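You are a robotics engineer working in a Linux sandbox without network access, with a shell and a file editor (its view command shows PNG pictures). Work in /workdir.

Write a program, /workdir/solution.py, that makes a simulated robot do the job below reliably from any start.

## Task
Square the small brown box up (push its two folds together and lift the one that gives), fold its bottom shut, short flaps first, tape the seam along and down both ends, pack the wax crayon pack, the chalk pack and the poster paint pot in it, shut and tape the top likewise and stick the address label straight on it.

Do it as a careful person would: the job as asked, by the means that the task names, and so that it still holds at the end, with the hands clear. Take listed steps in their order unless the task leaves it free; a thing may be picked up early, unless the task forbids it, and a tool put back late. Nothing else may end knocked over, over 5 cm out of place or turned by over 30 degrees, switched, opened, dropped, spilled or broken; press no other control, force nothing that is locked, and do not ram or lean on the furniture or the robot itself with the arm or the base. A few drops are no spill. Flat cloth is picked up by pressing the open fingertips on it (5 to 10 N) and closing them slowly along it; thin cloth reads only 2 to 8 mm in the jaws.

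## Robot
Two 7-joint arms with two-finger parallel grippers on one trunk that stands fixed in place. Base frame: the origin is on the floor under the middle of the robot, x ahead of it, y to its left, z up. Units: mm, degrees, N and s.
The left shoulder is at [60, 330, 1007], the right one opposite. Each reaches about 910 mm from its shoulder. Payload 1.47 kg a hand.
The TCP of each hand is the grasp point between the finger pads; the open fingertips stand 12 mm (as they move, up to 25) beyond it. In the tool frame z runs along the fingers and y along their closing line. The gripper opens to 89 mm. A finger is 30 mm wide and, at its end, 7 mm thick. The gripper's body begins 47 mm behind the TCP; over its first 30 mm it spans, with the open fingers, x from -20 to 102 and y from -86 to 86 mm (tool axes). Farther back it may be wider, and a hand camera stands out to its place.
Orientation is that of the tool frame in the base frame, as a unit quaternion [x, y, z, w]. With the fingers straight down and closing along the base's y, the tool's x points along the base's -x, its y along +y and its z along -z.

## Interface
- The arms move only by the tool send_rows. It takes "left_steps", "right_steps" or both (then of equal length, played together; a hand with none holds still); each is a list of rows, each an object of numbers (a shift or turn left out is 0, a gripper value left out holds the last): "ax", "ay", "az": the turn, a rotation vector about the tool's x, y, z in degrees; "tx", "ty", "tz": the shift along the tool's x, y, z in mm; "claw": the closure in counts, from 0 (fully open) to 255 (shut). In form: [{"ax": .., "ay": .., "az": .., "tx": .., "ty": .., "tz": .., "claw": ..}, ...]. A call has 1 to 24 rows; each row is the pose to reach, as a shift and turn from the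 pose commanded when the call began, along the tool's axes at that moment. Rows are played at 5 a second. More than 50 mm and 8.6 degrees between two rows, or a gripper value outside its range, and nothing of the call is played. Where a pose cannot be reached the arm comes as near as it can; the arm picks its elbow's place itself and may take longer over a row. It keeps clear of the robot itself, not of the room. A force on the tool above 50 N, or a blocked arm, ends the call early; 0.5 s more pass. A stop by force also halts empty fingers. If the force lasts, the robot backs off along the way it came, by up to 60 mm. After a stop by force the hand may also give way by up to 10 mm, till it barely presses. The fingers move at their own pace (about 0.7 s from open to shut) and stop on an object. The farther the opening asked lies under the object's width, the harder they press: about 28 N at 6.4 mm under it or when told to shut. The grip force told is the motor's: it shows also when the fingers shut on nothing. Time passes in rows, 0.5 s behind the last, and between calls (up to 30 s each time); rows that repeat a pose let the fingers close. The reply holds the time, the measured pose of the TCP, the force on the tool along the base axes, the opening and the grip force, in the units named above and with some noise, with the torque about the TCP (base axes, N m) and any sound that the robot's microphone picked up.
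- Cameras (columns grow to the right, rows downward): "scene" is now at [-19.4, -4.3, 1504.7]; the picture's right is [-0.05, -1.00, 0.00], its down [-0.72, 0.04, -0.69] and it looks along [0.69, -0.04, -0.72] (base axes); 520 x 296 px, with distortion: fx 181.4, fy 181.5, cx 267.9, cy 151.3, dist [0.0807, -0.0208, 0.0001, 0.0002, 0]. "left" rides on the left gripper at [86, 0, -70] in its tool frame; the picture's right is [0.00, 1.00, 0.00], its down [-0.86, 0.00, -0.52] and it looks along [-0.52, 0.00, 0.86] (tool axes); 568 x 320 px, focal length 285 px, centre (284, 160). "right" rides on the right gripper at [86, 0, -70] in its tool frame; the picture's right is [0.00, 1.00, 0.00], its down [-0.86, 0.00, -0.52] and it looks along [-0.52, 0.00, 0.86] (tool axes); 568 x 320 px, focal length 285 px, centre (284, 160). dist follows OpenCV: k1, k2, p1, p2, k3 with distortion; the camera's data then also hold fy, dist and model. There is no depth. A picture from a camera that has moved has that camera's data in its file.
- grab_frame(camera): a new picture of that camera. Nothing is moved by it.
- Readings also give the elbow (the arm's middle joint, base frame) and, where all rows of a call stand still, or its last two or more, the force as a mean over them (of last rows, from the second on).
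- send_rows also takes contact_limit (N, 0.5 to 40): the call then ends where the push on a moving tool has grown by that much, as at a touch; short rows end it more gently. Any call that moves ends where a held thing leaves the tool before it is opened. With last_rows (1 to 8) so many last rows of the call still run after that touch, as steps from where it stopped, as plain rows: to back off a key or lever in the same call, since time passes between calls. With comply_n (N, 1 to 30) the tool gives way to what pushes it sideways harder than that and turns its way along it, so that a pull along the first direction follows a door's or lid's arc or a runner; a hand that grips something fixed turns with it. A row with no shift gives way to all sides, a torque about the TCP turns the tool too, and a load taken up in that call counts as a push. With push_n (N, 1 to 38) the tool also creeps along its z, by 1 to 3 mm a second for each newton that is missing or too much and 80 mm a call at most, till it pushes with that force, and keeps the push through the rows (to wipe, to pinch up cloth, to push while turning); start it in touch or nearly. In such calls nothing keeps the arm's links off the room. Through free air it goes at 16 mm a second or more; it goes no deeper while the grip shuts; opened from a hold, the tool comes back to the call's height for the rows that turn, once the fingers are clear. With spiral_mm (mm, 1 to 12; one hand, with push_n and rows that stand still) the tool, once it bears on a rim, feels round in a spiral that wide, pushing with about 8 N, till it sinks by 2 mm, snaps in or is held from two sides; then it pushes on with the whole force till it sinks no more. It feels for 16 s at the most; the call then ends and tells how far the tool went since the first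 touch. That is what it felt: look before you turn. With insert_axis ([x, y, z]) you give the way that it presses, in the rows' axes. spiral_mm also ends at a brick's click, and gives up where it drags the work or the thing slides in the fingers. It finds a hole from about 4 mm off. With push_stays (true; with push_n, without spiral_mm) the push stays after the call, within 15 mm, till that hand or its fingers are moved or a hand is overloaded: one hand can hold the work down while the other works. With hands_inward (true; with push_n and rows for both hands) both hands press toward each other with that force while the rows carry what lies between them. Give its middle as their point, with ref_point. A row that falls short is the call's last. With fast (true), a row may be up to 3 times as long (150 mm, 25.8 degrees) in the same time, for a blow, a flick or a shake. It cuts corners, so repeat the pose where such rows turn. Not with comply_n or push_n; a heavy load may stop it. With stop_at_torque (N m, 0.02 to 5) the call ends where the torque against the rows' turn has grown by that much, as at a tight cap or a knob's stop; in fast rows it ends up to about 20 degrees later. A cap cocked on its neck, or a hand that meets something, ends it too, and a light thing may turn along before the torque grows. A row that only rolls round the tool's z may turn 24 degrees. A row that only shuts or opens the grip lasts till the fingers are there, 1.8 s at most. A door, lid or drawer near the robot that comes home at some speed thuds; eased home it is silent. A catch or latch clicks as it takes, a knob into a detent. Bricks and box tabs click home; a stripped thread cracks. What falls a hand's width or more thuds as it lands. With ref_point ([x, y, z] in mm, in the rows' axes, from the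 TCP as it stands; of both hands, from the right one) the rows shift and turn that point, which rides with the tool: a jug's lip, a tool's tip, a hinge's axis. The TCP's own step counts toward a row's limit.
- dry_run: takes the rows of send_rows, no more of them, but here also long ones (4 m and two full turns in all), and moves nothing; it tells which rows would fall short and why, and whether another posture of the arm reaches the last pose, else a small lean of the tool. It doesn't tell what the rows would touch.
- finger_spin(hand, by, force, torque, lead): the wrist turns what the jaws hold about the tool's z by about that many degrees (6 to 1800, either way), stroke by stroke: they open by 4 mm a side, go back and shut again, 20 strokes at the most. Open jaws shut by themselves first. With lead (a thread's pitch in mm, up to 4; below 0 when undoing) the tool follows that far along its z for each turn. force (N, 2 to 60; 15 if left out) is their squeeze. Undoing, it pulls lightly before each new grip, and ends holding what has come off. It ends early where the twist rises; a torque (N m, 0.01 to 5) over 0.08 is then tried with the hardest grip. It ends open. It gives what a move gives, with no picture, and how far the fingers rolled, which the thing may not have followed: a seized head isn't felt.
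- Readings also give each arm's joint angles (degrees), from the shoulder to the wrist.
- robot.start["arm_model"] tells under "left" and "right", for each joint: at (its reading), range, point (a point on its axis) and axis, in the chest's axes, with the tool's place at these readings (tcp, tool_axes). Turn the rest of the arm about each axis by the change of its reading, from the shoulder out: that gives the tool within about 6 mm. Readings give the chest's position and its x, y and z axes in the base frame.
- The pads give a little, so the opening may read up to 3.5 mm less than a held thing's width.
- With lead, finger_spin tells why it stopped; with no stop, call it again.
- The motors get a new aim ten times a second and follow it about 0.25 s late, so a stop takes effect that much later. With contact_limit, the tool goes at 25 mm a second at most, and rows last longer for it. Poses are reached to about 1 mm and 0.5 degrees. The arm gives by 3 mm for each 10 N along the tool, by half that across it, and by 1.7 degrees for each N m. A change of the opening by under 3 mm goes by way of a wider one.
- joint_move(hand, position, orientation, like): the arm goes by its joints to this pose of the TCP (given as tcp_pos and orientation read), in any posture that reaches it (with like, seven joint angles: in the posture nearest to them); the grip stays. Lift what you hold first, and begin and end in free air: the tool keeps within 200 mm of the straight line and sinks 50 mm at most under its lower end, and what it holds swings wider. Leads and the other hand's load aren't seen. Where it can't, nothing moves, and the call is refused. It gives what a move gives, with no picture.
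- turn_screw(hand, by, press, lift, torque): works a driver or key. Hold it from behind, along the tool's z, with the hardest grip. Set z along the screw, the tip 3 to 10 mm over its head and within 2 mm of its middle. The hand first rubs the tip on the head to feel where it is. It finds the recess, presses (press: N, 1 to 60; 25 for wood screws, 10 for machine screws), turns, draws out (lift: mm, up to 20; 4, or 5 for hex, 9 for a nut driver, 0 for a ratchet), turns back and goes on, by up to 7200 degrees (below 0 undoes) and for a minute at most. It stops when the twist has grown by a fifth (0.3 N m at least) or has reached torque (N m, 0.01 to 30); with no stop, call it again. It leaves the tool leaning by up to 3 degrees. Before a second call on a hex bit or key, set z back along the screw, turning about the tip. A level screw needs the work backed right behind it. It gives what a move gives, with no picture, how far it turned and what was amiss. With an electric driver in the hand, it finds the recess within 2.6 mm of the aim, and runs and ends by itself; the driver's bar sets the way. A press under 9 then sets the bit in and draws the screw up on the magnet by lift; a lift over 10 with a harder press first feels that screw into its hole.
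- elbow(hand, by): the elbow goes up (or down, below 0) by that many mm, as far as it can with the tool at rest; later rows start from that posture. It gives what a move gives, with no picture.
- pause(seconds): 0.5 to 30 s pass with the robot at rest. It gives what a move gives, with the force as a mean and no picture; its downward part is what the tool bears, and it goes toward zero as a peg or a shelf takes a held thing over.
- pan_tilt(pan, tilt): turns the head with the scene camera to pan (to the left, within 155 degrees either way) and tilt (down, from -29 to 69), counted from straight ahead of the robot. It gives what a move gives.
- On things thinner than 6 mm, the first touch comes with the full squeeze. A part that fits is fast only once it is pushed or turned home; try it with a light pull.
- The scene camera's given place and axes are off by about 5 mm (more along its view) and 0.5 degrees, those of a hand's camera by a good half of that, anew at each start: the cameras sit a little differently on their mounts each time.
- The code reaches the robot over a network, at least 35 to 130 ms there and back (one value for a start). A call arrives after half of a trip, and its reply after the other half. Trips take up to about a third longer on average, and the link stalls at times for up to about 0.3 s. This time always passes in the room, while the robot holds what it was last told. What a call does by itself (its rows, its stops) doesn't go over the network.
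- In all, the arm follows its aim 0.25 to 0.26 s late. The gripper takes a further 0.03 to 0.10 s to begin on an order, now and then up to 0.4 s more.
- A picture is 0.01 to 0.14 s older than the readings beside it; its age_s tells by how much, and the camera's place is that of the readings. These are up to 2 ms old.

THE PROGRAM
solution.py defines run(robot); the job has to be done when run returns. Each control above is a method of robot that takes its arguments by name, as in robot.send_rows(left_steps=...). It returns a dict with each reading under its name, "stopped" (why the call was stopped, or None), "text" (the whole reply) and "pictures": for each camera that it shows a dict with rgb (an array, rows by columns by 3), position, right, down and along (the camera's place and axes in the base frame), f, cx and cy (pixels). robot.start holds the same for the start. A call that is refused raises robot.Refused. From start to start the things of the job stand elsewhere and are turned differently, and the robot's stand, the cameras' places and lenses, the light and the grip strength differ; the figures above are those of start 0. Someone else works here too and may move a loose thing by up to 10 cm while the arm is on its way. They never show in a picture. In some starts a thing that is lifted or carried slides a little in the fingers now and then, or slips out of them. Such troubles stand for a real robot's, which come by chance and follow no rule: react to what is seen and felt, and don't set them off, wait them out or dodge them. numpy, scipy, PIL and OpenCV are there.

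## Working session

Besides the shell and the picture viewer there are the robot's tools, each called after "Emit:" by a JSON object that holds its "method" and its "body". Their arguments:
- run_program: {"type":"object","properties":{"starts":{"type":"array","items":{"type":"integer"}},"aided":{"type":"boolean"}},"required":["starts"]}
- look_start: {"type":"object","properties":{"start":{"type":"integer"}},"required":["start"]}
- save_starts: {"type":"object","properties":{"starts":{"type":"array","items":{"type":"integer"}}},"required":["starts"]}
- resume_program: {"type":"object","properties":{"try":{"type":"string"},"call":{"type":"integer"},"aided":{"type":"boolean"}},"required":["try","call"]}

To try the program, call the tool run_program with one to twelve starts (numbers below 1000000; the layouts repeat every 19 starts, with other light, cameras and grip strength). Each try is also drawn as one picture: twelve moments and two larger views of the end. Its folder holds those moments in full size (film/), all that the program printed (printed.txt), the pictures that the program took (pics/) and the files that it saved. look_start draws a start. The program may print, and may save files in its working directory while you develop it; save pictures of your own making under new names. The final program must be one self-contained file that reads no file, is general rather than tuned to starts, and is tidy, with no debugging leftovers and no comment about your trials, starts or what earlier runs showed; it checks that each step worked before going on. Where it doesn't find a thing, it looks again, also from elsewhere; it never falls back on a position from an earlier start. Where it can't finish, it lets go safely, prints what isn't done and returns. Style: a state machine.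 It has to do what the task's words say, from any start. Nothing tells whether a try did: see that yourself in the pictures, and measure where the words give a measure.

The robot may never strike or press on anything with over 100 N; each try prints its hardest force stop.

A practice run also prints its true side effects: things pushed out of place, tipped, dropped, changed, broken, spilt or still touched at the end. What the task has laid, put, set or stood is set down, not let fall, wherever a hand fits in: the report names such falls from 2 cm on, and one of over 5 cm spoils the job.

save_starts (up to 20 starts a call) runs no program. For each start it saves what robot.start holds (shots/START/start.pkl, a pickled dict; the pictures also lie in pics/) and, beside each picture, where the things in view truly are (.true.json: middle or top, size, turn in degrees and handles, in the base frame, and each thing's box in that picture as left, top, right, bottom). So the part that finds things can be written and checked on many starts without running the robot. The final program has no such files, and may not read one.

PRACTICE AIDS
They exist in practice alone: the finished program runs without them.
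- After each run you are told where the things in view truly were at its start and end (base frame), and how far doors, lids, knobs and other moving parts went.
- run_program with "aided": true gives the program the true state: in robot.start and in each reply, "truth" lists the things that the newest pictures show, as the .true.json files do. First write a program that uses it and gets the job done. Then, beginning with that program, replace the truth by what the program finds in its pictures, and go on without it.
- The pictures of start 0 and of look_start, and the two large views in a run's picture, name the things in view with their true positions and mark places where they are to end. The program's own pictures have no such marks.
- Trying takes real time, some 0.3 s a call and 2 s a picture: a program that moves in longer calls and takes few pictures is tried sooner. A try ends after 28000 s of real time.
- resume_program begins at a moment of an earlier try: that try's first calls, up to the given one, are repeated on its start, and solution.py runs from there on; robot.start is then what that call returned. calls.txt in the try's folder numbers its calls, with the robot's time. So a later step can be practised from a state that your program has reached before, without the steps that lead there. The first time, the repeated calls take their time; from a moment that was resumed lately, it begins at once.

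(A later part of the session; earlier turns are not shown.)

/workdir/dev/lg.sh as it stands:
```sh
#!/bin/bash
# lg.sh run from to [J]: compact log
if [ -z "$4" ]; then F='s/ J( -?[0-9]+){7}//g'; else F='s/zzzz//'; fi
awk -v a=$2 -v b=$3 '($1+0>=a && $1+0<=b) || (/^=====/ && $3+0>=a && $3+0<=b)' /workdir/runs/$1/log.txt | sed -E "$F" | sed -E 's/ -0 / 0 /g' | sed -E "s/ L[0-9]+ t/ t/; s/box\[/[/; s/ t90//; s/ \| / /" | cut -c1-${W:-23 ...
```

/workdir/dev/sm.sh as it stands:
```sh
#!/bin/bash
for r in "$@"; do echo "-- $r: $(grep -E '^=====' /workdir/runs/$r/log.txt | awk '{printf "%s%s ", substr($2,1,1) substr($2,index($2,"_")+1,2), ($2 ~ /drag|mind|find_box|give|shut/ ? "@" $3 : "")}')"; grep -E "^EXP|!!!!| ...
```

```bash
cd /workdir; W=200 dev/sm.sh 069_start108 069_start110 | sed 's/RAISED the left hand lost its load//; s/!!!!! TROUBLE[^;]*;//g' | grep -v "^--"; echo; grep -E "SEE poster" runs/069_start110/log.txt | sed -n '4,14p' | cut -c1-80; echo 123;  grep -E "SEE poster" runs/069_start123/log.txt | sed -n '5,14p' | cut -c1-80; echo 115; grep -E "SEE wax" runs/069_start115/log.txt | sed -n '2,10p' | cut -c1-80;  W=50 dev/lg.sh 069_start115 203 218
```

```text
9 SEE box sup 0.99 665 -282 732 a2.4 opened 2 err 1.4 -5.6 0.4 0.0 BIG;42 SEE box sup 0.89 665 -286 732 a0.7 opened 53 err 0.6 0.8 -0.3 50.7 BIG;inside wax c [2960, 144, 16];inside chalk [80, 3008, 1328];412  t946.7 ['713 105 879', '622 -400 1126'] stopped in row 16 (left hand): the held thing left the tool; the commanded pose is now the measured one ['snap'];456 SEE poster paint pot sup 0.48 678 -48 730 a-4.4  err -1.9 -9.9 0.0 BIG;inside poste [16, 3008, 3280];562 SEE tape gun sup 0.97 684 -527 759 a8.5  err 110.1 59.9 23.5 BIG;580 RAISED joint_move was refused: it found no way there; nothing moved t1302.9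 ['590 329 1058', '585 -318 1048'] None ['snap']; nothing moved;feeder 0.05128205128205128;
9 SEE box sup 0.95 667 -183 732 a4.1 opened 2 err 1.0 4.3 0.1 0.0 BIG;42 SEE box sup 0.79 668 -204 732 a1.5 opened 54 err -1.7 1.1 0.5 52.2 BIG;inside wax c [4144, 128, 0];267  t616.6 ['643 19 873', '623 -402 1125'] stopped in row 23 (left hand): the held thing left the tool; the commanded pose is now the measured one ['snap', 'thud'];inside chalk [0, 3536, 1280];345 RAISED the left hand lost its load t756.4 ['710 245 897', '622 -400 1125'] stopped in row 7 (left hand): the held thing left the tool; the commanded pose is now the measured one ['snap', 'thud'];367 SEE poster paint pot sup 0.55 736 248 730 a35.7  err 11.6 -1.4 0.0 BIG;367 SEE poster paint pot sup 0.47 712 232 730 a58.7  err -12.0 -17.2 0.0 BIG;385 SEE poster paint pot sup 0.65 743 145 730 a101.6  err 19.3 -104.5 0.0 BIG;389 SEE poster paint pot sup 0.60 734 248 730 a29.9  err 10.2 -0.7 0.0 BIG;389 SEE poster paint pot sup 0.38 715 256 730 a-29.2  err -8.6 7.1 0.0 BIG;407 SEE poster paint pot sup 0.63 811 131 730 a11.0  err 87.1 -118.3 0.0 BIG;407 SEE poster paint pot sup 0.69 540 25 730 a14.3  err -184.5 -223.8 0.0 BIG;407 SEE poster paint pot sup 0.30 854 -3 730 a90.8  err 130.1 -251.6 0.0 BIG;412 SEE poster paint pot sup 0.23 517 21 730 a8.5  err -207.3 -227.8 0.0 BIG;412 SEE poster paint pot sup 0.38 530 24 730 a2.0  err -193.6 -224.9 0.0 BIG;inside poste [0, 3488, 1232];431 SEE poster paint pot sup 0.80 612 -200 730 a8.7  err -111.9 -449.3 0.0 BIG;449 SEE poster paint pot sup 0.85 616 -194 730 a21.4  err -107.8 -442.7 0.0 BIG;467 SEE poster paint pot sup 0.85 615 -194 730 a42.3  err -109.0 -442.8 0.0 BIG;485 SEE poster paint pot sup 0.80 619 -192 730 a41.1  err -104.8 -440.5 0.0 BIG;503 SEE poster paint pot sup 0.80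 620 -190 730 a40.5  err -104.0 -439.1 0.0 BIG;

257 SEE poster paint pot sup 1.00 707 301 730 a6.5  err -0.6 1.5 0.0 cpu 0.0
285 SEE poster paint pot sup 1.00 708 301 730 a9.1  err -0.2 1.7 0.0 cpu 0.0
313 SEE poster paint pot sup 1.00 708 301 730 a12.2  err -0.5 1.5 0.0 cpu 0.0
317 SEE poster paint pot sup 0.97 708 300 730 a13.8  err -0.4 1.1 0.0 cpu 0.0
337 SEE poster paint pot sup 1.00 708 245 730 a13.3  err -0.3 1.4 0.0 cpu 0.1
341 SEE poster paint pot sup 0.95 708 245 730 a13.6  err 0.4 0.7 0.0 cpu 0.0
363 SEE poster paint pot sup 0.80 726 249 730 a12.8  err 2.1 0.5 0.0 cpu 0.0
367 SEE poster paint pot sup 0.55 736 248 730 a35.7  err 11.6 -1.4 0.0 BIG cpu 0
367 SEE poster paint pot sup 0.47 712 232 730 a58.7  err -12.0 -17.2 0.0 BIG cpu
385 SEE poster paint pot sup 0.75 726 250 730 a13.0  err 2.3 0.5 0.0 cpu 0.1
385 SEE poster paint pot sup 0.65 743 145 730 a101.6  err 19.3 -104.5 0.0 BIG cp
123
295 SEE poster paint pot sup 1.00 672 133 730 a7.7  err 1.0 -0.2 0.0 cpu 0.0
299 SEE poster paint pot sup 0.95 672 133 730 a7.1  err 1.1 -0.0 0.0 cpu 0.0
321 SEE poster paint pot sup 0.83 568 -26 730 a1.1  err 9.8 12.0 0.0 BIG cpu 0.1
326 SEE poster paint pot sup 0.97 558 -40 730 a2.9  err -0.0 -1.8 0.0 cpu 0.0
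345 SEE poster paint pot sup 0.92 568 -27 730 a3.9  err 10.4 11.4 0.0 BIG cpu 0.
349 SEE poster paint pot sup 0.63 561 -36 730 a4.6  err 3.3 1.8 0.0 cpu 0.1
349 SEE poster paint pot sup 0.43 542 -46 730 a-7.4  err -16.2 -7.9 0.0 BIG cpu 
368 SEE poster paint pot sup 0.83 568 -26 730 a9.6  err 10.1 11.7 0.0 BIG cpu 0.
373 SEE poster paint pot sup 0.97 558 -40 730 a11.7  err 0.1 -2.1 0.0 cpu 0.0
392 SEE poster paint pot sup 1.00 560 -36 730 a8.7  err 2.2 2.0 0.0 cpu 0.1
115
208 SEE wax crayon pack sup 1.00 591 -70 730 a-14.6  err -0.7 -2.3 0.4 cpu 0.0
213 SEE wax crayon pack sup 1.00 593 -68 730 a-15.3  err 1.4 0.1 -0.3 cpu 0.0
235 SEE wax crayon pack sup 0.92 630 -61 730 a299.9  err 0.2 -0.3 -0.1 cpu 0.0
240 SEE wax crayon pack sup 1.00 631 -61 730 a300.2  err 0.7 0.2 0.2 cpu 0.0
262 SEE wax crayon pack sup 0.77 623 -42 730 a301.6  err -2.2 -7.1 4.6 BIG cpu 0
262 SEE wax crayon pack sup 0.47 616 -45 730 a299.4  err -8.6 -10.3 2.4 BIG cpu 
267 SEE wax crayon pack sup 0.44 635 -44 730 a289.9  err 10.1 -9.4 -7.1 BIG cpu 
267 SEE wax crayon pack sup 0.43 600 -19 730 a299.0  err -25.3 16.4 2.0 BIG cpu 
286 SEE wax crayon pack sup 0.77 623 -43 730 a301.6  err -2.2 -7.5 4.6 BIG cpu 0
203 t483 |l 590 330 1060 F 0 -0 0 w12 [676 -196 78
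204 t487 |r 479 -470 1069 F 0 0 1 w88 [676 -196 78
205 t488 |r 480 -470 1070 F 0 1 0 w88 [676 -196 78
206 t491 |l 623 120 1096 F 1 0 0 w89 |r 623 -400 1
207 LOOK v207_find_goods_r [676 -196 784] y-37 bt=
208 LOOK v208_find_goods_l [676 -196 784] y-37 bt=
208 SEE wax crayon pack sup 1.00 591 -70 730 a-14.
208 SEE chalk pack sup 1.00 576 50 730 a81.6  err 
208 SEE poster paint pot sup 1.00 554 138 730 a-0.
209 t493 |l 589 420 1062 F -1 -1 0 w89 [676 -196 7
210 DRY every row is in reach
===== fetch 210
211 t499 |l 543 -56 979 F 0 0 0 w89 [676 -196 784]
212 t500 |l 542 -56 865 F -1 0 0 w89 [676 -196 784
213 LOOK v213_fetch_l [676 -196 784] y-37 bt=-9 ft
213 SEE wax crayon pack sup 1.00 593 -68 730 a-15.
214 t502 |l 555 -57 820 F 0 1 1 w75 [676 -196 784]
215 t504 |l 568 -61 762 F 0 1 0 w75 [676 -196 784]
216 t506 |l 568 -61 762 F 0 -1 0 w55 [676 -196 784
217 t508 |l 542 -53 868 F 0 0 0 w55 [676 -196 784]
===== set_down 217
218 t513 |l 604 -15 867 F -1 0 -1 w55 [676 -196 78
```

```bash
cd /workdir && wc src/*.py && cat src/a_geometry.py
```

```text
  444  2254 16995 src/a_geometry.py
  169   902  8291 src/b_arms.py
  193  1181 10354 src/c_vision.py
   85   617  4834 src/c_where.py
  847  5192 46696 src/d_job.py
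 1738 10146 87170 total
"""Square up, tape, fill, shut and label a small cardboard box with two arms.

The job is a state machine (class Job). Arms moves the hands, Eyes finds the things in the
pictures of the two hand cameras. Units: mm, degrees and N, in the robot's base frame.
"""
import contextlib
import functools
import itertools
import re
from collections import Counter
from dataclasses import dataclass, field, replace
from typing import NamedTuple

import cv2
import numpy as np
from scipy.optimize import least_squares
from scipy.spatial.transform import Rotation

HANDS = ("left", "right")
X, Y, Z = np.eye(3)


class Trouble(Exception):
    """A step did not work out."""


def need(condition, complaint):
    if not condition:
        raise Trouble(complaint)


# ---------------------------------------------------------------- geometry

def sin(angle):
    return np.sin(np.radians(angle))


def cos(angle):
    return np.cos(np.radians(angle))


def wrap(angle, period=360.0):
    return (angle + period / 2) % period - period / 2


def norm(vector):
    return float(np.linalg.norm(vector))


def unit(vector):
    return np.asarray(vector, float) / norm(vector)


def heading(angle):
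    return np.array([cos(angle), sin(angle), 0.0])


def bearing(vector):
    return float(np.degrees(np.arctan2(vector[1], vector[0])))


def at_height(point, z):
    return np.array([point[0], point[1], z], float)


def turn(axis, angle):
    return Rotation.from_rotvec(unit(axis) * np.radians(angle)).as_matrix()


def frame(z, x):
    """Tool axes: fingers along z, the camera's side as near to x as can be."""
    z = unit(z)
    x = unit(x - z * (x @ z))
    return np.column_stack([x, np.cross(z, x), z])


def upright(angle, tilt=0.0):
    """Fingers down, the camera toward the heading, the fingers tilted that way too."""
    return frame(-Z, heading(angle)) @ turn(Y, tilt)


class Pose(NamedTuple):
    p: np.ndarray
    R: np.ndarray

    def shifted(self, shift):
        return Pose(self.p + shift, self.R)

    def backed(self, distance):
        return self.shifted(-distance * self.R[:, 2])

    def at_height(self, z):
        return Pose(at_height(self.p, z), self.R)

    def turn_to(self, other):
        return Rotation.from_matrix(self.R.T @ other.R).as_rotvec(degrees=True)

    def toward(self, other, share):
        part = Rotation.from_rotvec(share * self.turn_to(other), degrees=True).as_matrix()
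        return Pose(self.p + share * (other.p - self.p), self.R @ part)


# ---------------------------------------------------------------- the robot's shape

FULL_OPENING = 89.0
SHOULDERS = {"left": np.array([60.0, 330.0, 1007.0]), "right": np.array([60.0, -330.0, 1007.0])}
EASY_SPAN = 622.0
CAMERA_PLACE = np.array([86.0, 0.0, -70.0])
CAMERA_AXES = np.column_stack([Y, unit([-0.856, 0, -0.517]), unit([-0.517, 0, 0.856])])


def span(hand, pose):
    """The shortest distance from shoulder to wrist centre with which the arm gets to the pose."""
    offset = pose.backed(247).p - SHOULDERS[hand]
    along = offset @ pose.R[:, 2]
    return float(np.hypot(np.sqrt(offset @ offset - along ** 2) - 76, along))


def twist(hand, pose):
    """How far the hand in this pose is turned from facing away from its shoulder."""
    return wrap(bearing(pose.R[:, 1]) + 90 - bearing(pose.p - SHOULDERS[hand]))


def finger_length(opening):
    """How far the fingertips stand beyond the TCP."""
    return float(np.sqrt(57 ** 2 - (opening / 2 - 7) ** 2) - 30.6)


def hand_blocks(opening):
    """The hand as blocks in its tool frame, each given by two opposite corners."""
    tip, half = finger_length(opening), opening / 2
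    knuckle = np.interp(opening, [0, 53, FULL_OPENING], [52, 75, 88])
    finger = np.array([[(-15, half, tip - 44), (15, half + 6.5, tip)],
                       [(-10, half + 6.5, tip - 46), (10, half + 13, tip - 10)],
                       [(-14, half + 8, tip - 62), (14, (half + 18 + knuckle) / 2, tip - 46)],
                       [(-14, 10, tip - 88), (14, knuckle, tip - 62)]])
    rest = np.array([[(-22, -52, -100), (32, 52, -47)], [(-55, -20, -120), (-22, 20, -82)],
                     [(75, -22, -98), (112, 22, -66)], [(-44, -48, -300), (44, 48, -100)]])
    return np.concatenate([finger, finger * [1, -1, 1], rest])


@functools.cache
def hand_points(opening):
    """Points all over the hand, in its tool frame."""
    points = []
    for low, high in hand_blocks(opening):
        counts = np.minimum(np.abs(high - low) // 14 + 2, 7).astype(int)
        points += itertools.product(*map(np.linspace, low, high, counts))
    return np.array(points)


def fingertips_at(point, R, opening=0.0):
    """The pose with the middle between the fingertips at the point."""
    return Pose(np.asarray(point, float), R).backed(finger_length(opening))


def touching(point, R, direction):
    """The pose in which the shut fingertips, pushing along the direction, meet a face at the point."""
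    x, y, z = np.abs(R.T @ direction)
    lead = max(15 * x + 6.5 * y, 10 * x + 13 * y - 10 * z)
    return fingertips_at(point - lead * direction, R)


def looking(eye, target, angle):
    """The pose in which the hand's camera, on the hand's side toward the heading, faces a target."""
    along = unit(np.subtract(target, eye))
    right = heading(angle - 90)
    right = unit(right - along * (right @ along))
    R = np.column_stack([right, np.cross(along, right), along]) @ CAMERA_AXES.T
    return Pose(eye - R @ CAMERA_PLACE, R)


def reachable(hand, poses, spare=0.0):
    """The first of the poses that the arm reaches with ease."""
    pose = next((pose for pose in poses if span(hand, pose) < EASY_SPAN - spare), None)
    need(pose, f"the {hand} hand cannot reach far enough")
    return pose


def within_reach(hand, pose, spare=0.0):
    """The pose, drawn toward the shoulder as far as the arm needs."""
    inward = unit(at_height(SHOULDERS[hand] - pose.p, 0))
    return reachable(hand, (pose.shifted(step * inward) for step in range(0, 900, 5)), spare)


def view_from_above(hand, target, height, angle):
    """A view of the target from that far above it, as nearly straight down as the arm can."""
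    inward = unit(at_height(SHOULDERS[hand] - target, 0))
    return reachable(hand, (looking(target + height * Z + step * inward, target, angle) for step in range(0, 900, 15)))


# ---------------------------------------------------------------- the things
# Each kind tells its shape, as convex solids with a tint, how far it may differ from a good
# guess (SPREAD, for each argument of varied) and which turns to try on a poor one (TURNS).

TABLE = 730.0                           # height of the table top
CARD = 3.5                              # thickness of the cardboard
FLAP = 76.0                             # from a flap's crease to its edge
HALF_LENGTH, HALF_WIDTH = 111.75, 76.75  # from the box's middle to the middles of its walls
TUBE = 253.0                            # from flap edge to flap edge
SHUT_HEIGHT = 105.0                     # of the box with both sides shut
ROLLER = 12.0                           # radius of the tape gun's roller
WORKING_TILT = -15                      # of the fingers on the gun's handle; aslant they bear more torque
FLOOR = 8.0                             # thickness of the shut bottom
CRAYONS, CHALK, POT = "wax crayon pack", "chalk pack", "poster paint pot"
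LABEL, FEEDER, MAT, ROLL = "address label", "label feeder", "mat", "tape roll"
SIZES = {CRAYONS: (95, 55, 22), CHALK: (86, 48, 36), POT: (48, 48, 56),
         LABEL: (167, 72.5, 0), FEEDER: (118, 120, 75), MAT: (320, 420, 2), ROLL: (108, 108, 60)}
TIPPED_SIZES = {CRAYONS: (95, 22, 55), CHALK: (86, 36, 48), POT: (56, 48, 48)}
TINTS = {CRAYONS: "yellow", CHALK: "teal", POT: "white", LABEL: "white", MAT: "blue"}


def rectangle(length, width):
    return np.array([[1, 1, 0], [-1, 1, 0], [-1, -1, 0], [1, -1, 0]]) * [length / 2, width / 2, 0]


def circle(diameter):
    angles = np.arange(0, 360, 15)
    return np.column_stack([cos(angles), sin(angles), 0 * angles]) * diameter / 2


def swept(points, *shifts):
    """The corners of the solid that the points fill when moved by all mixes of the shifts."""
    for shift in shifts:
        points = np.vstack([points, points + shift])
    return points


def card(middle, half_edge, way):
    """The corners of a piece of cardboard that runs some way from the middle of one edge."""
    through = CARD * unit(np.cross(half_edge, way))
    return swept(middle - half_edge - through / 2, 2 * half_edge, through, way)


@dataclass
class Thing:
    """A block on the table: the middle of its foot, the heading of its length, its size."""
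    name: str
    foot: np.ndarray
    angle: float
    size: tuple

    SPREAD = (30, 30, 20)
    TURNS = property(lambda self: (0,) if self.round or self.name == MAT else range(-84, 96, 12))

    def varied(self, x, y, angle):
        return replace(self, foot=self.foot + [x, y, 0], angle=self.angle + angle)

    def shape(self):
        length, width, height = self.size
        if self.round:
            solid = circle(width) + height * Z
        elif self.name == POT:
            solid = swept(circle(width)[:, ::-1] + [-length / 2, 0, height / 2], length * X)
        else:
            solid = swept(rectangle(length, width), height * Z)
        return [(TINTS[self.name], self.foot + solid @ turn(Z, self.angle).T)]

    @property
    def round(self):
        return self.size[0] == self.size[1]

    @property
    def middle(self):
        return self.foot

    @property
    def top(self):
        return self.foot + self.size[2] * Z

    def points(self):
        grid = np.array(list(itertools.product(np.linspace(-0.5, 0.5, 5), (-0.5, 0, 0.5), (0, 0.5, 1))))
        if self.round:
            grid[:, :2] /= np.maximum(1, 2 * np.linalg.norm(grid[:, :2], axis=1, keepdims=True))
        return self.foot + grid * self.size @ turn(Z, self.angle).T

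    def distance(self, points):
        half = np.array(self.size) / 2
        outside = np.abs((points - self.foot - half[2] * Z) @ turn(Z, self.angle)) - half
        if self.round:
            outside[:, :2] = [[0, -np.inf]] + (np.hypot(*(outside + half)[:, :2].T) - half[0])[:, None]
        gaps = np.linalg.norm(np.maximum(outside, 0), axis=1) + np.minimum(outside.max(axis=1), 0)
        return float(gaps.min())


@dataclass
class Tube:
    """The box on its side: its left fold, the heading of its folds, and how far it is opened."""
    fold: np.ndarray
    angle: float
    opened: float = 2.0

    name = "box"
    SPREAD = property(lambda self: (30, 30, 20, 15)[:3 + (self.opened > 10)])
    TURNS = range(-45, 46, 5)

    def varied(self, x, y, angle, opened=0.0):
        fold = self.middle + [x, y, 0] + 187 * heading(self.angle + angle + 90)
        return Tube(fold, self.angle + angle, self.opened + opened)

    def shape(self):
        away, wall = heading(self.angle), 150 * (cos(self.opened) * self.right + sin(self.opened) * Z)
        return [("brown", swept(self.fold - length / 2 * away + inset * self.right,
                                length * away, (224 - 2 * inset) * self.right, wall, 2 * CARD * Z))
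                for length, inset in ((TUBE - 2 * FLAP, 0), (TUBE, 4))]

    @property
    def right(self):
        return heading(self.angle - 90)

    @property
    def middle(self):
        return self.fold + 187 * self.right


@dataclass
class Box:
    """The standing box. Its seam runs along `along`, from the far end to the near end.

    The upper flaps are "far" and "near" (short), "left" and "right" (long); 90 degrees is shut.
    """
    foot: np.ndarray
    angle: float
    bottom_up: bool
    shear: float = 0.0
    flaps: dict = field(default_factory=lambda: dict.fromkeys(("far", "near", "left", "right"), 0.0))

    name = "box"
    TURNS = range(-30, 31, 6)

    @property
    def SPREAD(self):
        return (30, 30, 10, 8 if self.shear else 2, *(20 if folded < 60 else 1 for folded in self.flaps.values()))

    def varied(self, x, y, angle, shear=0.0, *folds):
        flaps = {**self.flaps, **{flap: self.flaps[flap] + fold for flap, fold in zip(self.flaps, folds)}}
        return Box(self.foot + [x, y, 0], self.angle + angle, self.bottom_up, self.shear + shear, flaps)

    def shape(self):
        walls, lower_flaps, upper_flaps = [], [], []
        for flap, folded in self.flaps.items():
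            crease, inward = self.crease(flap)
            if flap in ("far", "near"):
                half, inward = HALF_WIDTH - CARD / 2, turn(Z, self.shear) @ inward
            else:
                half = HALF_LENGTH - CARD / 2
                crease = crease - (inward @ self.across) * HALF_WIDTH * sin(self.shear) * self.along
            edge, top = np.cross(Z, inward), self.point()[2]
            walls.append(card(at_height(crease, top - 2), half * edge, (4 - SHUT_HEIGHT) * Z))
            lower_flaps.append(card(at_height(crease, self.foot[2] + top - 2 - crease[2]), (half - 3) * edge, FLAP * Z))
            upper_flaps.append(card(crease, (half - 3) * edge, FLAP * (inward * sin(folded) + Z * cos(folded))))
        return [("brown", solid) for solid in [np.vstack(walls), *[np.vstack(lower_flaps)] * self.bottom_up, *upper_flaps]]

    @property
    def middle(self):
        return self.foot

    @property
    def along(self):
        return heading(self.angle + 90)

    @property
    def across(self):
        return heading(self.angle)

    @property
    def height(self):
        return SHUT_HEIGHT + (74 if self.bottom_up else 0)

    def folded(self, short, long):
        return replace(self, flaps={"far": short, "near": short, "left": long, "right": long})

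    def point(self, along=0.0, across=0.0, up=0.0):
        """A point given from the middle of the shut upper face."""
        return self.foot + along * self.along + across * self.across + (self.height + up) * Z

    def crease(self, flap, offset=0.0):
        """A point on the flap's crease, and the level direction in which the flap shuts."""
        if flap in ("far", "near"):
            side = 1 if flap == "near" else -1
            shift = offset * heading(self.angle + self.shear)
            return self.point(side * HALF_LENGTH, 0, -6) + shift, -side * self.along
        side = 1 if flap == "left" else -1
        return self.point(offset, side * HALF_WIDTH * cos(self.shear), -2), -side * self.across

    def on_flap(self, flap, folded, radius, offset=0.0):
        """A point on the flap's outer face, and the directions out along the flap and into it."""
        crease, inward = self.crease(flap, offset)
        out = inward * sin(folded) + Z * cos(folded)
        into = inward * cos(folded) - Z * sin(folded)
        return crease + radius * out - CARD / 2 * into, out, into

    def leaning(self, along, across, camera):
        """Fingers down, the wrist leaning by these angles, the camera toward a direction."""
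        lean = np.tan(np.radians([along, across]))
        return frame(-Z - lean[0] * self.along - lean[1] * self.across, camera)

    def blocks(self):
        return [Thing("walls", self.foot, self.angle + 90, (232, 162, self.height)),
                Thing("flaps", self.point(), self.angle + 90, (240, 190, FLAP))]


@dataclass
class Gun:
    """The tape gun on its side: its roller's middle and the heading from handle to roller."""
    roller: np.ndarray
    angle: float

    name = "tape gun"
    SPREAD = (30, 30, 20)
    TURNS = range(-48, 49, 8)

    def varied(self, x, y, angle):
        roller = self.middle + [x, y, 0] + turn(Z, self.angle + angle) @ [140, -40, 0]
        return Gun(roller, self.angle + angle)

    def shape(self):
        handle, hub = self.point(-229.5, 33, -10) + rectangle(132, 20.5) @ turn(Z, self.angle).T, self.point(-106.7, 60, 27)
        return [("red", swept(handle, 25 * Z)), ("orange", swept(hub + circle(107), -54 * Z)), ("hub", hub + circle(75))]

    @property
    def middle(self):
        return self.point(-140, 40)

    def point(self, ahead, aside, up=0.0):
        return self.roller + turn(Z, self.angle) @ [ahead, aside, up]

    @staticmethod
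    def grasp(tilt):
        """The hand's pose on the handle, in the gun's own frame."""
        return Pose(np.array([-178 + min(tilt, 0) / 2, 33, 1 + min(abs(tilt), 16) / 4.5]), upright(0, tilt))

    def hand(self, grasp, up=0.0, roll=0.0):
        """The pose of the hand that holds the gun lifted from here and rolled about its length."""
        R = turn(Z, self.angle) @ turn(X, roll)
        return Pose(self.point(0, 0, up + 29 * (cos(roll) - 1) + ROLLER * sin(roll)) + R @ grasp.p, R @ grasp.R)

    def tilt_needed(self):
        tilts = (WORKING_TILT, 0, 10, 20, 30)
        return next((tilt for tilt in tilts if span("right", self.hand(self.grasp(tilt)).backed(45)) < EASY_SPAN + 4), 40)

    def blocks(self):
        return [Thing(ROLL, self.point(-106.7, 60, -29), self.angle, SIZES[ROLL]),
                Thing("gun", self.point(-135, 20, -29), self.angle, (310, 70, 50))]
```

```bash
cd /workdir && cat src/c_vision.py
```

```text
# ---------------------------------------------------------------- seeing

def tinted(rgb, tint):
    """How much each pixel has of the tint; it drops by about 1 across a clear edge."""
    total = rgb.sum(axis=-1) + 12
    red, green, blue = np.moveaxis(rgb, -1, 0) / total
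    return {"brown": lambda: (red - blue) / 0.14,
            "orange": lambda: np.maximum(red - blue, 0) / 0.22,
            "blue": lambda: (blue - red) / 0.25,
            "yellow": lambda: np.maximum(green - blue, 0.06) / 0.25,
            "teal": lambda: np.maximum(green - red, 0) * (green > 0.85 * blue) / 0.12,
            "red": lambda: (red - green) / 0.25,
            "hub": lambda: (red - green) / 0.15,
            "white": lambda: np.log(rgb.min(axis=-1) + 4) / 0.3}[tint]()


class Outline(NamedTuple):
    """Spots on a shape's outline in one view, each at a share of the way between two corners."""
    first: np.ndarray
    second: np.ndarray
    share: np.ndarray
    outward: np.ndarray
    tint: np.ndarray

    def points(self, shape):
        corners = np.vstack([solid for _, solid in shape])
        return corners[self.first] + self.share[:, None] * (corners[self.second] - corners[self.first])


class View:
    """A picture of a hand camera, with the hands blanked out."""

    def __init__(self, picture, mount, hands):
        self.position = np.array(picture["position"], float)
        self.axes = np.column_stack([picture[axis] for axis in ("right", "down", "along")])
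        self.focus, self.centre = picture["f"], np.array([picture["cx"], picture["cy"]]) - 0.5
        self.mount = mount              # how the camera sits off its stated place: shift and turn
        self.rgb = cv2.GaussianBlur(np.float32(picture["rgb"]), (0, 0), 0.8)
        self.tints = {}
        hidden = np.zeros(self.rgb.shape[:2], np.uint8)
        for pose, opening in hands:
            for low, high in hand_blocks(opening):
                corners = swept(low, *np.diag(high - low)) @ pose.R.T + pose.p
                if ((corners - self.position) @ self.axes[:, 2]).min() > 15:
                    cv2.fillConvexPoly(hidden, cv2.convexHull(np.int32(self.project(corners))), 1)
        self.rgb[cv2.dilate(hidden, np.ones((11, 11))) > 0] = np.nan

    def project(self, points):
        axes = self.axes @ Rotation.from_rotvec(self.mount[3:], degrees=True).as_matrix()
        local = (points - self.position) @ axes - self.mount[:3]
        return self.centre + self.focus * local[..., :2] / np.maximum(local[..., 2:], 5)

    def sample(self, tint, pixels):
        """The tint at these pixels; not a number where nothing is seen."""
        if tint not in self.tints:
            self.tints[tint] = np.float32(tinted(self.rgb, tint))
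        return cv2.remap(self.tints[tint], np.float32(pixels), None, cv2.INTER_LINEAR,
                         borderMode=cv2.BORDER_CONSTANT, borderValue=np.nan)

    def tint_at(self, tint, points):
        return self.sample(tint, self.project(np.array([points])))[0]

    def outline(self, shape, pitch):
        """Spots that many pixels apart, wherever no solid of the same tint or a later one is in the way."""
        pixels = [self.project(solid) for _, solid in shape]
        hulls = [cv2.convexHull(np.float32(corners), returnPoints=False)[:, 0] for corners in pixels]
        rims = [corners[hull] for corners, hull in zip(pixels, hulls)]
        sides = [np.roll(rim, -1, axis=0) - rim for rim in rims]
        lengths = [np.linalg.norm(side, axis=1) + 1e-9 for side in sides]
        normals = [side[:, ::-1] * [1, -1] / length[:, None] for side, length in zip(sides, lengths)]
        spots, first_corner = [], 0
        for i, (tint, solid) in enumerate(shape):
            ends = np.cumsum(lengths[i])
            way = np.linspace(0, ends[-1], int(np.clip(ends[-1] / pitch, 4, 300)), endpoint=False) + 1e-6
            side = np.minimum(np.searchsorted(ends, way), len(ends) - 1)
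            share = 1 - (ends[side] - way) / lengths[i][side]
            beside = rims[i][side] + share[:, None] * sides[i][side] + 1.5 * normals[i][side]
            free = np.ones(len(way), bool)
            for j, (other, _) in enumerate(shape):
                if j > i or j < i and other == tint:
                    depth = ((beside[:, None] - rims[j]) * normals[j]).sum(axis=2).max(axis=1)
                    free &= depth > (0 if other == tint else 4)
            side, corners = side[free], first_corner + hulls[i]
            spots.append((corners[side], np.roll(corners, -1)[side], share[free], normals[i][side], np.full(len(side), tint)))
            first_corner += len(solid)
        return Outline(*map(np.concatenate, zip(*spots)))

    def profiles(self, outline, pixels):
        """The tints at pixels given for each spot of the outline."""
        values = np.full(pixels.shape[:2], np.nan)
        for tint in set(outline.tint):
            values[outline.tint == tint] = self.sample(tint, pixels[outline.tint == tint])
        return values

    def edges(self, shape, reach):
        """The outline, and for each spot: whether it is seen, and the edge's pixel and clarity."""
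        outline = self.outline(shape, 5)
        pixels = self.project(outline.points(shape))
        offsets = np.arange(-reach - 2, reach + 2.1, 0.5)
        profiles = self.profiles(outline, pixels[:, None] + offsets[:, None] * outline.outward[:, None])
        drops = profiles[:, :-6] - profiles[:, 6:]
        peaks = (drops[:, 1:-1] >= drops[:, :-2]) & (drops[:, 1:-1] > drops[:, 2:])
        clarity, offsets = np.where(peaks, np.clip(drops[:, 1:-1], 0, 1), 0), offsets[4:-4]
        best = np.argmax(clarity * (1 - 0.3 * np.abs(offsets) / reach), axis=1)
        seen = ~np.isnan(drops[:, len(offsets) // 2 + 1])
        return outline, seen, pixels + offsets[best, None] * outline.outward, clarity[np.arange(len(best)), best] * seen


class Eyes:
    """Finds things by laying the outlines of their shapes on the edges in the pictures."""

    MOUNT_SPREAD = (3, 3, 4, 0.3, 0.3, 0.3)

    def __init__(self):
        self.mounts = np.zeros((2, 6))

    def view(self, arms, hand):
        picture = arms.picture(hand)
        return View(picture, self.mounts[HANDS.index(hand)], [(arms.pose(side), arms.opening(side)) for side in HANDS])

    def fit(self, views, things, calibrate=False, reaches=(12, 8, 5, 3, 2)):
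        """The things, moved to fit the views best; calibrating, the cameras' mounts are fitted too."""
        spreads = [thing.SPREAD for thing in things] + [2 * self.MOUNT_SPREAD] * calibrate
        spread, cuts = np.concatenate(spreads), np.cumsum([len(part) for part in spreads])

        def varied(values):
            parts = np.split(values * spread, cuts)
            if calibrate:
                self.mounts[:] = parts[len(things)].reshape(2, 6)
            return [thing.varied(*part) for thing, part in zip(things, parts)]

        def shape(values):
            return [solid for thing in varied(values) for solid in thing.shape()]

        def misfits(values):
            now = shape(values)
            return np.concatenate([
                ((view.project(outline.points(now)) - pixels) * outline.outward).sum(axis=1) * (clarity > 0.25) * clarity
                for view, (outline, _, pixels, clarity) in zip(views, found)] + [2 * values])

        values = np.zeros(len(spread))
        if calibrate:
            values[-12:] = self.mounts.ravel() / spread[-12:]
        for reach in reaches:
            found = [view.edges(shape(values), reach) for view in views]
            values = least_squares(misfits, values, loss="cauchy", f_scale=reach / 3, max_nfev=6).x
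        return varied(values)

    @staticmethod
    def support(views, thing):
        """Which share of the thing's outline lies on edges; what no view shows half of counts less."""
        found = [view.edges(thing.shape(), 2)[1::2] for view in views]
        shown = max(seen.mean() for seen, _ in found)
        return sum((clarity > 0.35).sum() for _, clarity in found) / max(1, sum(seen.sum() for seen, _ in found)) * min(1, shown / 0.5)

    @staticmethod
    def candidates(views, guess, extent, turns):
        """The likeliest places within the extent (x and y) around a guess, the best first."""
        tiles = [np.linspace(-half, half, 2 * int(np.ceil(half / 90)) + 1)[1::2] for half in extent]
        steps = [np.arange(-half / len(tile), half / len(tile) + 1, 6) for half, tile in zip(extent, tiles)]
        shifts = np.array(list(itertools.product(*steps, [0])))
        found = []
        for x, y, angle in itertools.product(*tiles, turns):
            shape, scores = guess.varied(x, y, angle).shape(), np.zeros(len(shifts))
            for view in views:
                outline = view.outline(shape, 12)
                pixels = view.project(outline.points(shape)[:, None] + shifts)
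                inside, outside = (view.profiles(outline, pixels + side * outline.outward[:, None]) for side in (-4, 4))
                scores += np.nansum(np.clip(inside - outside, -1, 1), axis=0) / max(1, len(pixels))
            found.append((scores.max(), *(shifts[scores.argmax(), :2] + [x, y]), angle))
        return [guess.varied(*place) for _, *place in sorted(found, reverse=True)]

    def best_fit(self, views, guess, extent):
        """The support and the fit of the thing, sought near the guess and then within the extent."""
        fits = []
        for within, turns in (((24, 24), (0,)), (extent, guess.TURNS)):
            for start in self.candidates(views, guess, within, turns)[:3]:
                fit = self.fit(views, [start])[0]
                fits.append((self.support(views, fit), fit))
            best = max(fits, key=lambda pair: pair[0])
            if best[0] > 0.78:
                break
        return best

    def find(self, views, guess, extent=(140, 140)):
        """The thing as the views show it, or None. A good may have been tipped over."""
        support, fit = self.best_fit(views, guess, extent)
        if support < 0.78 and guess.name in TIPPED_SIZES:
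            size, = {SIZES[guess.name], TIPPED_SIZES[guess.name]} - {guess.size}
            support, fit = max((support, fit), self.best_fit(views, replace(guess, size=size), extent), key=lambda pair: pair[0])
        return fit if support > (0.58 if guess.name == "box" else 0.68) else None
```

```bash
cd /workdir && cat src/b_arms.py src/c_where.py
```

```text
# ---------------------------------------------------------------- moving

class Arms:
    """Moves the hands through poses of the base frame and keeps the newest readings."""

    ROWS = 24

    def __init__(self, robot):
        self.robot = robot
        self.readings = dict(robot.start)
        self.aim = {hand: self.pose(hand) for hand in HANDS}
        self.carrying = {}              # for a hand with a load, the opening that it took it with
        self.heard = []

    def call(self, control, **arguments):
        try:
            reply = getattr(self.robot, control)(**arguments)
        except self.robot.Refused as refusal:
            raise Trouble(f"{control} was refused: {refusal}") from refusal
        self.readings.update(reply)
        for sounds in re.findall(r"heard: (.*)", reply.get("text", "")):
            self.heard += re.findall(r"\w+", sounds)
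        for hand, opening in list(self.carrying.items()):
            if self.opening(hand) < 0.4 * opening:
                del self.carrying[hand]
                self.aim[hand] = self.pose(hand)
                raise Trouble(f"the {hand} hand lost its load")
        return reply

    def pose(self, hand):
        R = Rotation.from_quat(self.readings[hand + "_orientation"]).as_matrix()
        return Pose(np.array(self.readings[hand + "_tcp_pos"], float), R)

    def force(self, hand):
        return np.array(self.readings[hand + "_contact_force"], float)

    def opening(self, hand):
        return float(self.readings[hand + "_gripper_width"])

    def picture(self, hand):
        return self.call("grab_frame", camera=hand)["pictures"][hand]

    def rest(self, seconds=0.5):
        self.call("pause", seconds=seconds)

    def move(self, left=None, right=None, openings=None, step=40.0, swing=7.5, gently=False,
             touch=None, loaded=False, push=None):
        """Go straight through the poses (one or a list for each hand); True if a touch ended it.

        openings gives a hand one opening, or one for each of its poses. A loaded move goes on
        from the pose last aimed at, and so keeps the push that the hand has. push is a force
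        that the one moving hand keeps up on its way.
        """
        goals = {hand: [poses] if isinstance(poses, Pose) else list(poses)
                 for hand, poses in zip(HANDS, (left, right)) if poses is not None}
        if not loaded:
            self.aim.update({hand: self.pose(hand) for hand in goals})
        stages = []
        for i in range(max(map(len, goals.values()))):
            stage = {}
            for hand, poses in goals.items():
                wanted = np.atleast_1d((openings or {}).get(hand, np.nan))
                stage[hand] = poses[min(i, len(poses) - 1)], wanted[min(i, len(wanted) - 1)]
            stages.append(stage)
        options = {"contact_limit": touch} if touch else {}
        rows, hitches = self.rows_through(stages, step, swing, gently), 0
        while rows:
            if push is not None:
                options = self.pushing(*goals, push)
            reply = self.send(rows[:self.ROWS], **options)
            why = reply["stopped"] or ""
            if not why and "out of reach" not in reply["text"]:
                self.aim.update({hand: pose for hand, (pose, _) in rows[:self.ROWS][-1].items()})
                rows = rows[self.ROWS:]
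                continue
            self.aim.update({hand: self.pose(hand) for hand in goals})
            if "as much as" in why:
                return True
            self.excuse(why, reply["text"], hitches)
            hitches += 1
            done = int(re.search(r"row (\d+)", why or reply["text"]).group(1))
            rows = self.rows_through(rows[min(done, len(rows) - 1):], step, swing, False)
        return False

    def pushing(self, hand, force):
        return {"push_n": norm(force), "insert_axis": [float(value) for value in unit(force) @ self.aim[hand].R]}

    def excuse(self, why, text, hitches):
        """Let a move go on after a stop that did no harm."""
        if not why:
            short = re.search(r"short by ([\d.]+) mm and ([\d.]+) degrees", text)
            need(short and float(short.group(1)) < 12 and float(short.group(2)) < 5 and hitches < 3,
                 "a pose was out of reach")
            return
        need("left the tool" in why and hitches < 3, why.split(";")[0])
        if self.carrying:
            self.rest()                 # if a load is really gone, the fingers now shut

    def rows_through(self, stages, step, swing, gently):
        """Cut the way through the stages into rows."""
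        rows, start = [], dict(self.aim)
        for stage in stages:
            length = max(max(norm(pose.p - start[hand].p) / step, norm(start[hand].turn_to(pose)) / swing)
                         for hand, (pose, _) in stage.items())
            count = max(1, int(np.ceil(length * (np.pi / 2 if gently else 1))))
            for share in np.arange(1, count + 1) / count:
                share = (1 - cos(180 * share)) / 2 if gently else share
                rows.append({hand: (start[hand].toward(pose, share), opening)
                             for hand, (pose, opening) in stage.items()})
            start = {hand: pose for hand, (pose, _) in stage.items()}
        return rows

    def send(self, rows, control="send_rows", **options):
        for hand in rows[0]:
            aim, steps = self.aim[hand], []
            for pose, opening in (row[hand] for row in rows):
                values = [*(aim.R.T @ (pose.p - aim.p)), *aim.turn_to(pose)]
                steps.append(dict(zip(("tx", "ty", "tz", "ax", "ay", "az"), map(float, values))))
                if not np.isnan(opening):
                    steps[-1]["claw"] = float(np.clip(255 * (1 - opening / FULL_OPENING), 0, 255))
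            options[hand + "_steps"] = steps
        return self.call(control, **options)

    def can_go(self, hand, poses):
        """Whether the arm, from its present posture, would get through these poses."""
        rows = self.rows_through([{hand: (pose, np.nan)} for pose in poses], 200, 45, False)
        return "short by" not in self.send(rows[:self.ROWS], "dry_run")["text"]

    def go(self, hand, poses, opening=np.nan, **options):
        """Move one hand."""
        return self.move(**{hand: poses}, openings={hand: opening}, **options)

    def shift(self, hand, shift, **options):
        return self.go(hand, self.pose(hand).shifted(shift), **options)

    def grip(self, hand, opening):
        """Set the fingers (0 squeezes) and tell the opening they came to."""
        self.carrying.pop(hand, None)
        self.go(hand, self.aim[hand], opening, loaded=True)
        return self.opening(hand)

    def take(self, hand, name, width):
        """Shut the fingers on a thing of this width, and from then on watch that they keep it."""
        opening = self.grip(hand, 0)
        need(max(1.5, width - 6.5) < opening < width + 3.5, f"the fingers missed the {name}")
        self.carrying[hand] = opening

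    def press(self, hand, force, rows=8):
        """Push down with this force, and go on pushing till the hand is moved."""
        for _ in range(4):
            reply = self.send([{hand: (self.aim[hand], np.nan)}] * rows, push_stays=True, **self.pushing(hand, -force * Z))
            self.aim[hand] = self.pose(hand)
            if not reply["stopped"] and self.force(hand)[2] > 0.7 * force:
                return
        raise Trouble(f"the {hand} hand found nothing to press on")

    def lower_elbow(self, hand, height):
        self.call("elbow", hand=hand, by=float(height - self.readings[hand + "_elbow"][2]))
        need(self.readings[hand + "_elbow"][2] < height + 25, f"the {hand} elbow did not come down")

    def swing(self, hand, pose, joints):
        """Go by the joints to a pose in free air, in the posture nearest to these joint angles."""
        reply = self.call("joint_move", hand=hand, position=[float(value) for value in pose.p],
                          orientation=[float(value) for value in Rotation.from_matrix(pose.R).as_quat()],
                          like=list(joints))
        self.aim[hand] = self.pose(hand)
        need(not reply["stopped"] and norm(self.aim[hand].p - pose.p) < 15, f"the {hand} arm was held up")


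# ---------------------------------------------------------------- getting at the goods

class Plan(NamedTuple):
    """The state that moves a good, the hand and its pose on the good, and where it leaves it."""
    state: str
    good: Thing
    hand: str
    grasp: Pose
    spot: Thing

    def pose_at(self, spot):
        R = turn(Z, spot.angle - self.good.angle)
        return Pose(spot.foot + R @ (self.grasp.p - self.good.foot), R @ self.grasp.R)


@dataclass
class Surroundings:
    """What the hands have to keep off, and the x of the table's front edge."""
    obstacles: list
    front: float

    def gap(self, points):
        return min(thing.distance(points) for thing in self.obstacles)

    def room(self, pose, opening):
        return self.gap(hand_points(opening) @ pose.R.T + pose.p)

    def passable(self, hand, grasp, good, margin):
        """Whether the hand gets down to this grasp of the good, and up again with it."""
        if max(span(hand, grasp), span(hand, grasp.backed(80))) > EASY_SPAN + 6:
            return False
        way = [grasp.backed(back) for back in range(0, 110, 22)] + [grasp.backed(110).shifted(up * Z) for up in (0, 50, 100)]
        return all(self.room(pose, good.size[1] + 20) > margin and self.gap(good.points() + pose.p - grasp.p) > margin - 6
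                   for pose in way)

    def grasps(self, hand, good, margin):
        """The poses in which the hand can take the good, the easiest first.

        The right hand holds a pack near one end, so that the camera fits into the box with it.
        """
        ahead = bearing(good.foot - SHOULDERS[hand])
        angles = sorted(good.angle + np.arange(0, 360, 20 if good.round else 180), key=lambda angle: abs(wrap(angle - ahead)))
        tilts, offsets = ((0,), (25,)) if hand == "right" else ((0, 15, -15, 30, -30, 50), (0, -25, 25))
        for tilt, offset, angle in itertools.product(tilts, (0,) if good.name == POT else offsets, angles):
            height = max(5 + 24 * cos(tilt) + 15 * abs(sin(tilt)), good.size[2] - 2, 33 * (hand == "right"))
            grasp = Pose(good.foot + offset * heading(angle) + height * Z, upright(angle, tilt))
            if abs(twist(hand, grasp)) < 125 and self.passable(hand, grasp, good, margin):
                yield grasp

    def direct(self, good, margin):
        """Plans in which the right hand takes the good from where it is."""
        return (Plan("fetch", good, "right", grasp, good) for grasp in self.grasps("right", good, margin))

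    def relays(self, good, margin):
        """Plans in which the left hand carries the good to where the right one gets at it."""
        plans = [Plan("fetch", good, "left", grasp, good) for grasp in itertools.islice(self.grasps("left", good, margin), 6)]
        spots = [replace(good, foot=np.array([self.front + x, y, TABLE]), angle=angle) for x, y, angle in
                 itertools.product(range(58, 160, 25), range(-100, 181, 20), range(0, 360, 30)) if plans]
        spots = [spot for spot in spots if span("right", Pose(spot.top + 80 * Z, upright(0))) < EASY_SPAN + 10]
        for spot in sorted(spots, key=lambda spot: 0.02 * spot.foot[1] - min(self.gap(spot.points()), 45)):
            plan = next((plan for plan in plans if abs(twist("left", plan.pose_at(spot))) < 100
                         and self.passable("left", plan.pose_at(spot), spot, margin)), None)
            if plan and all(any(self.direct(spot.varied(off, off, 0), margin + 4)) for off in (0, 5)):
                yield plan._replace(spot=spot)

    def drags(self, good):
        """Plans in which a left fingertip on the good draws it to where it can be grasped."""
        ahead, gap = bearing(good.foot - SHOULDERS["left"]), min(self.gap(good.points()), 10)
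        tips = [touching(good.top, upright(ahead, tilt) @ turn(Z, roll), -Z)
                for tilt in (0, 15, 30, 55) for roll in (0, 45, -45, 90, -90)]
        for distance, angle in itertools.product((40, 80, 120), range(0, 360, 30)):
            way = [good.varied(*share * distance * heading(angle)) for share in (0.25, 0.5, 0.75, 1)]
            if (way[-1].foot[0] > self.front + 50 and all(self.gap(spot.points()) >= gap for spot in way)
                    and any(self.grasps("left", way[-1], 15))):
                for plan in (Plan("drag", good, "left", tip, way[-1]) for tip in tips):
                    if all(self.room(plan.pose_at(spot), 0) > 8 and span("left", plan.pose_at(spot)) < EASY_SPAN
                           for spot in (good, *way)):
                        yield plan

    def plans(self, good):
        """Some plans of each kind, the simplest and roomiest first."""
        for plans in (*(kind(good, margin) for margin in (14, 6) for kind in (self.direct, self.relays)), self.drags(good)):
            yield from itertools.islice(plans, 12)
```

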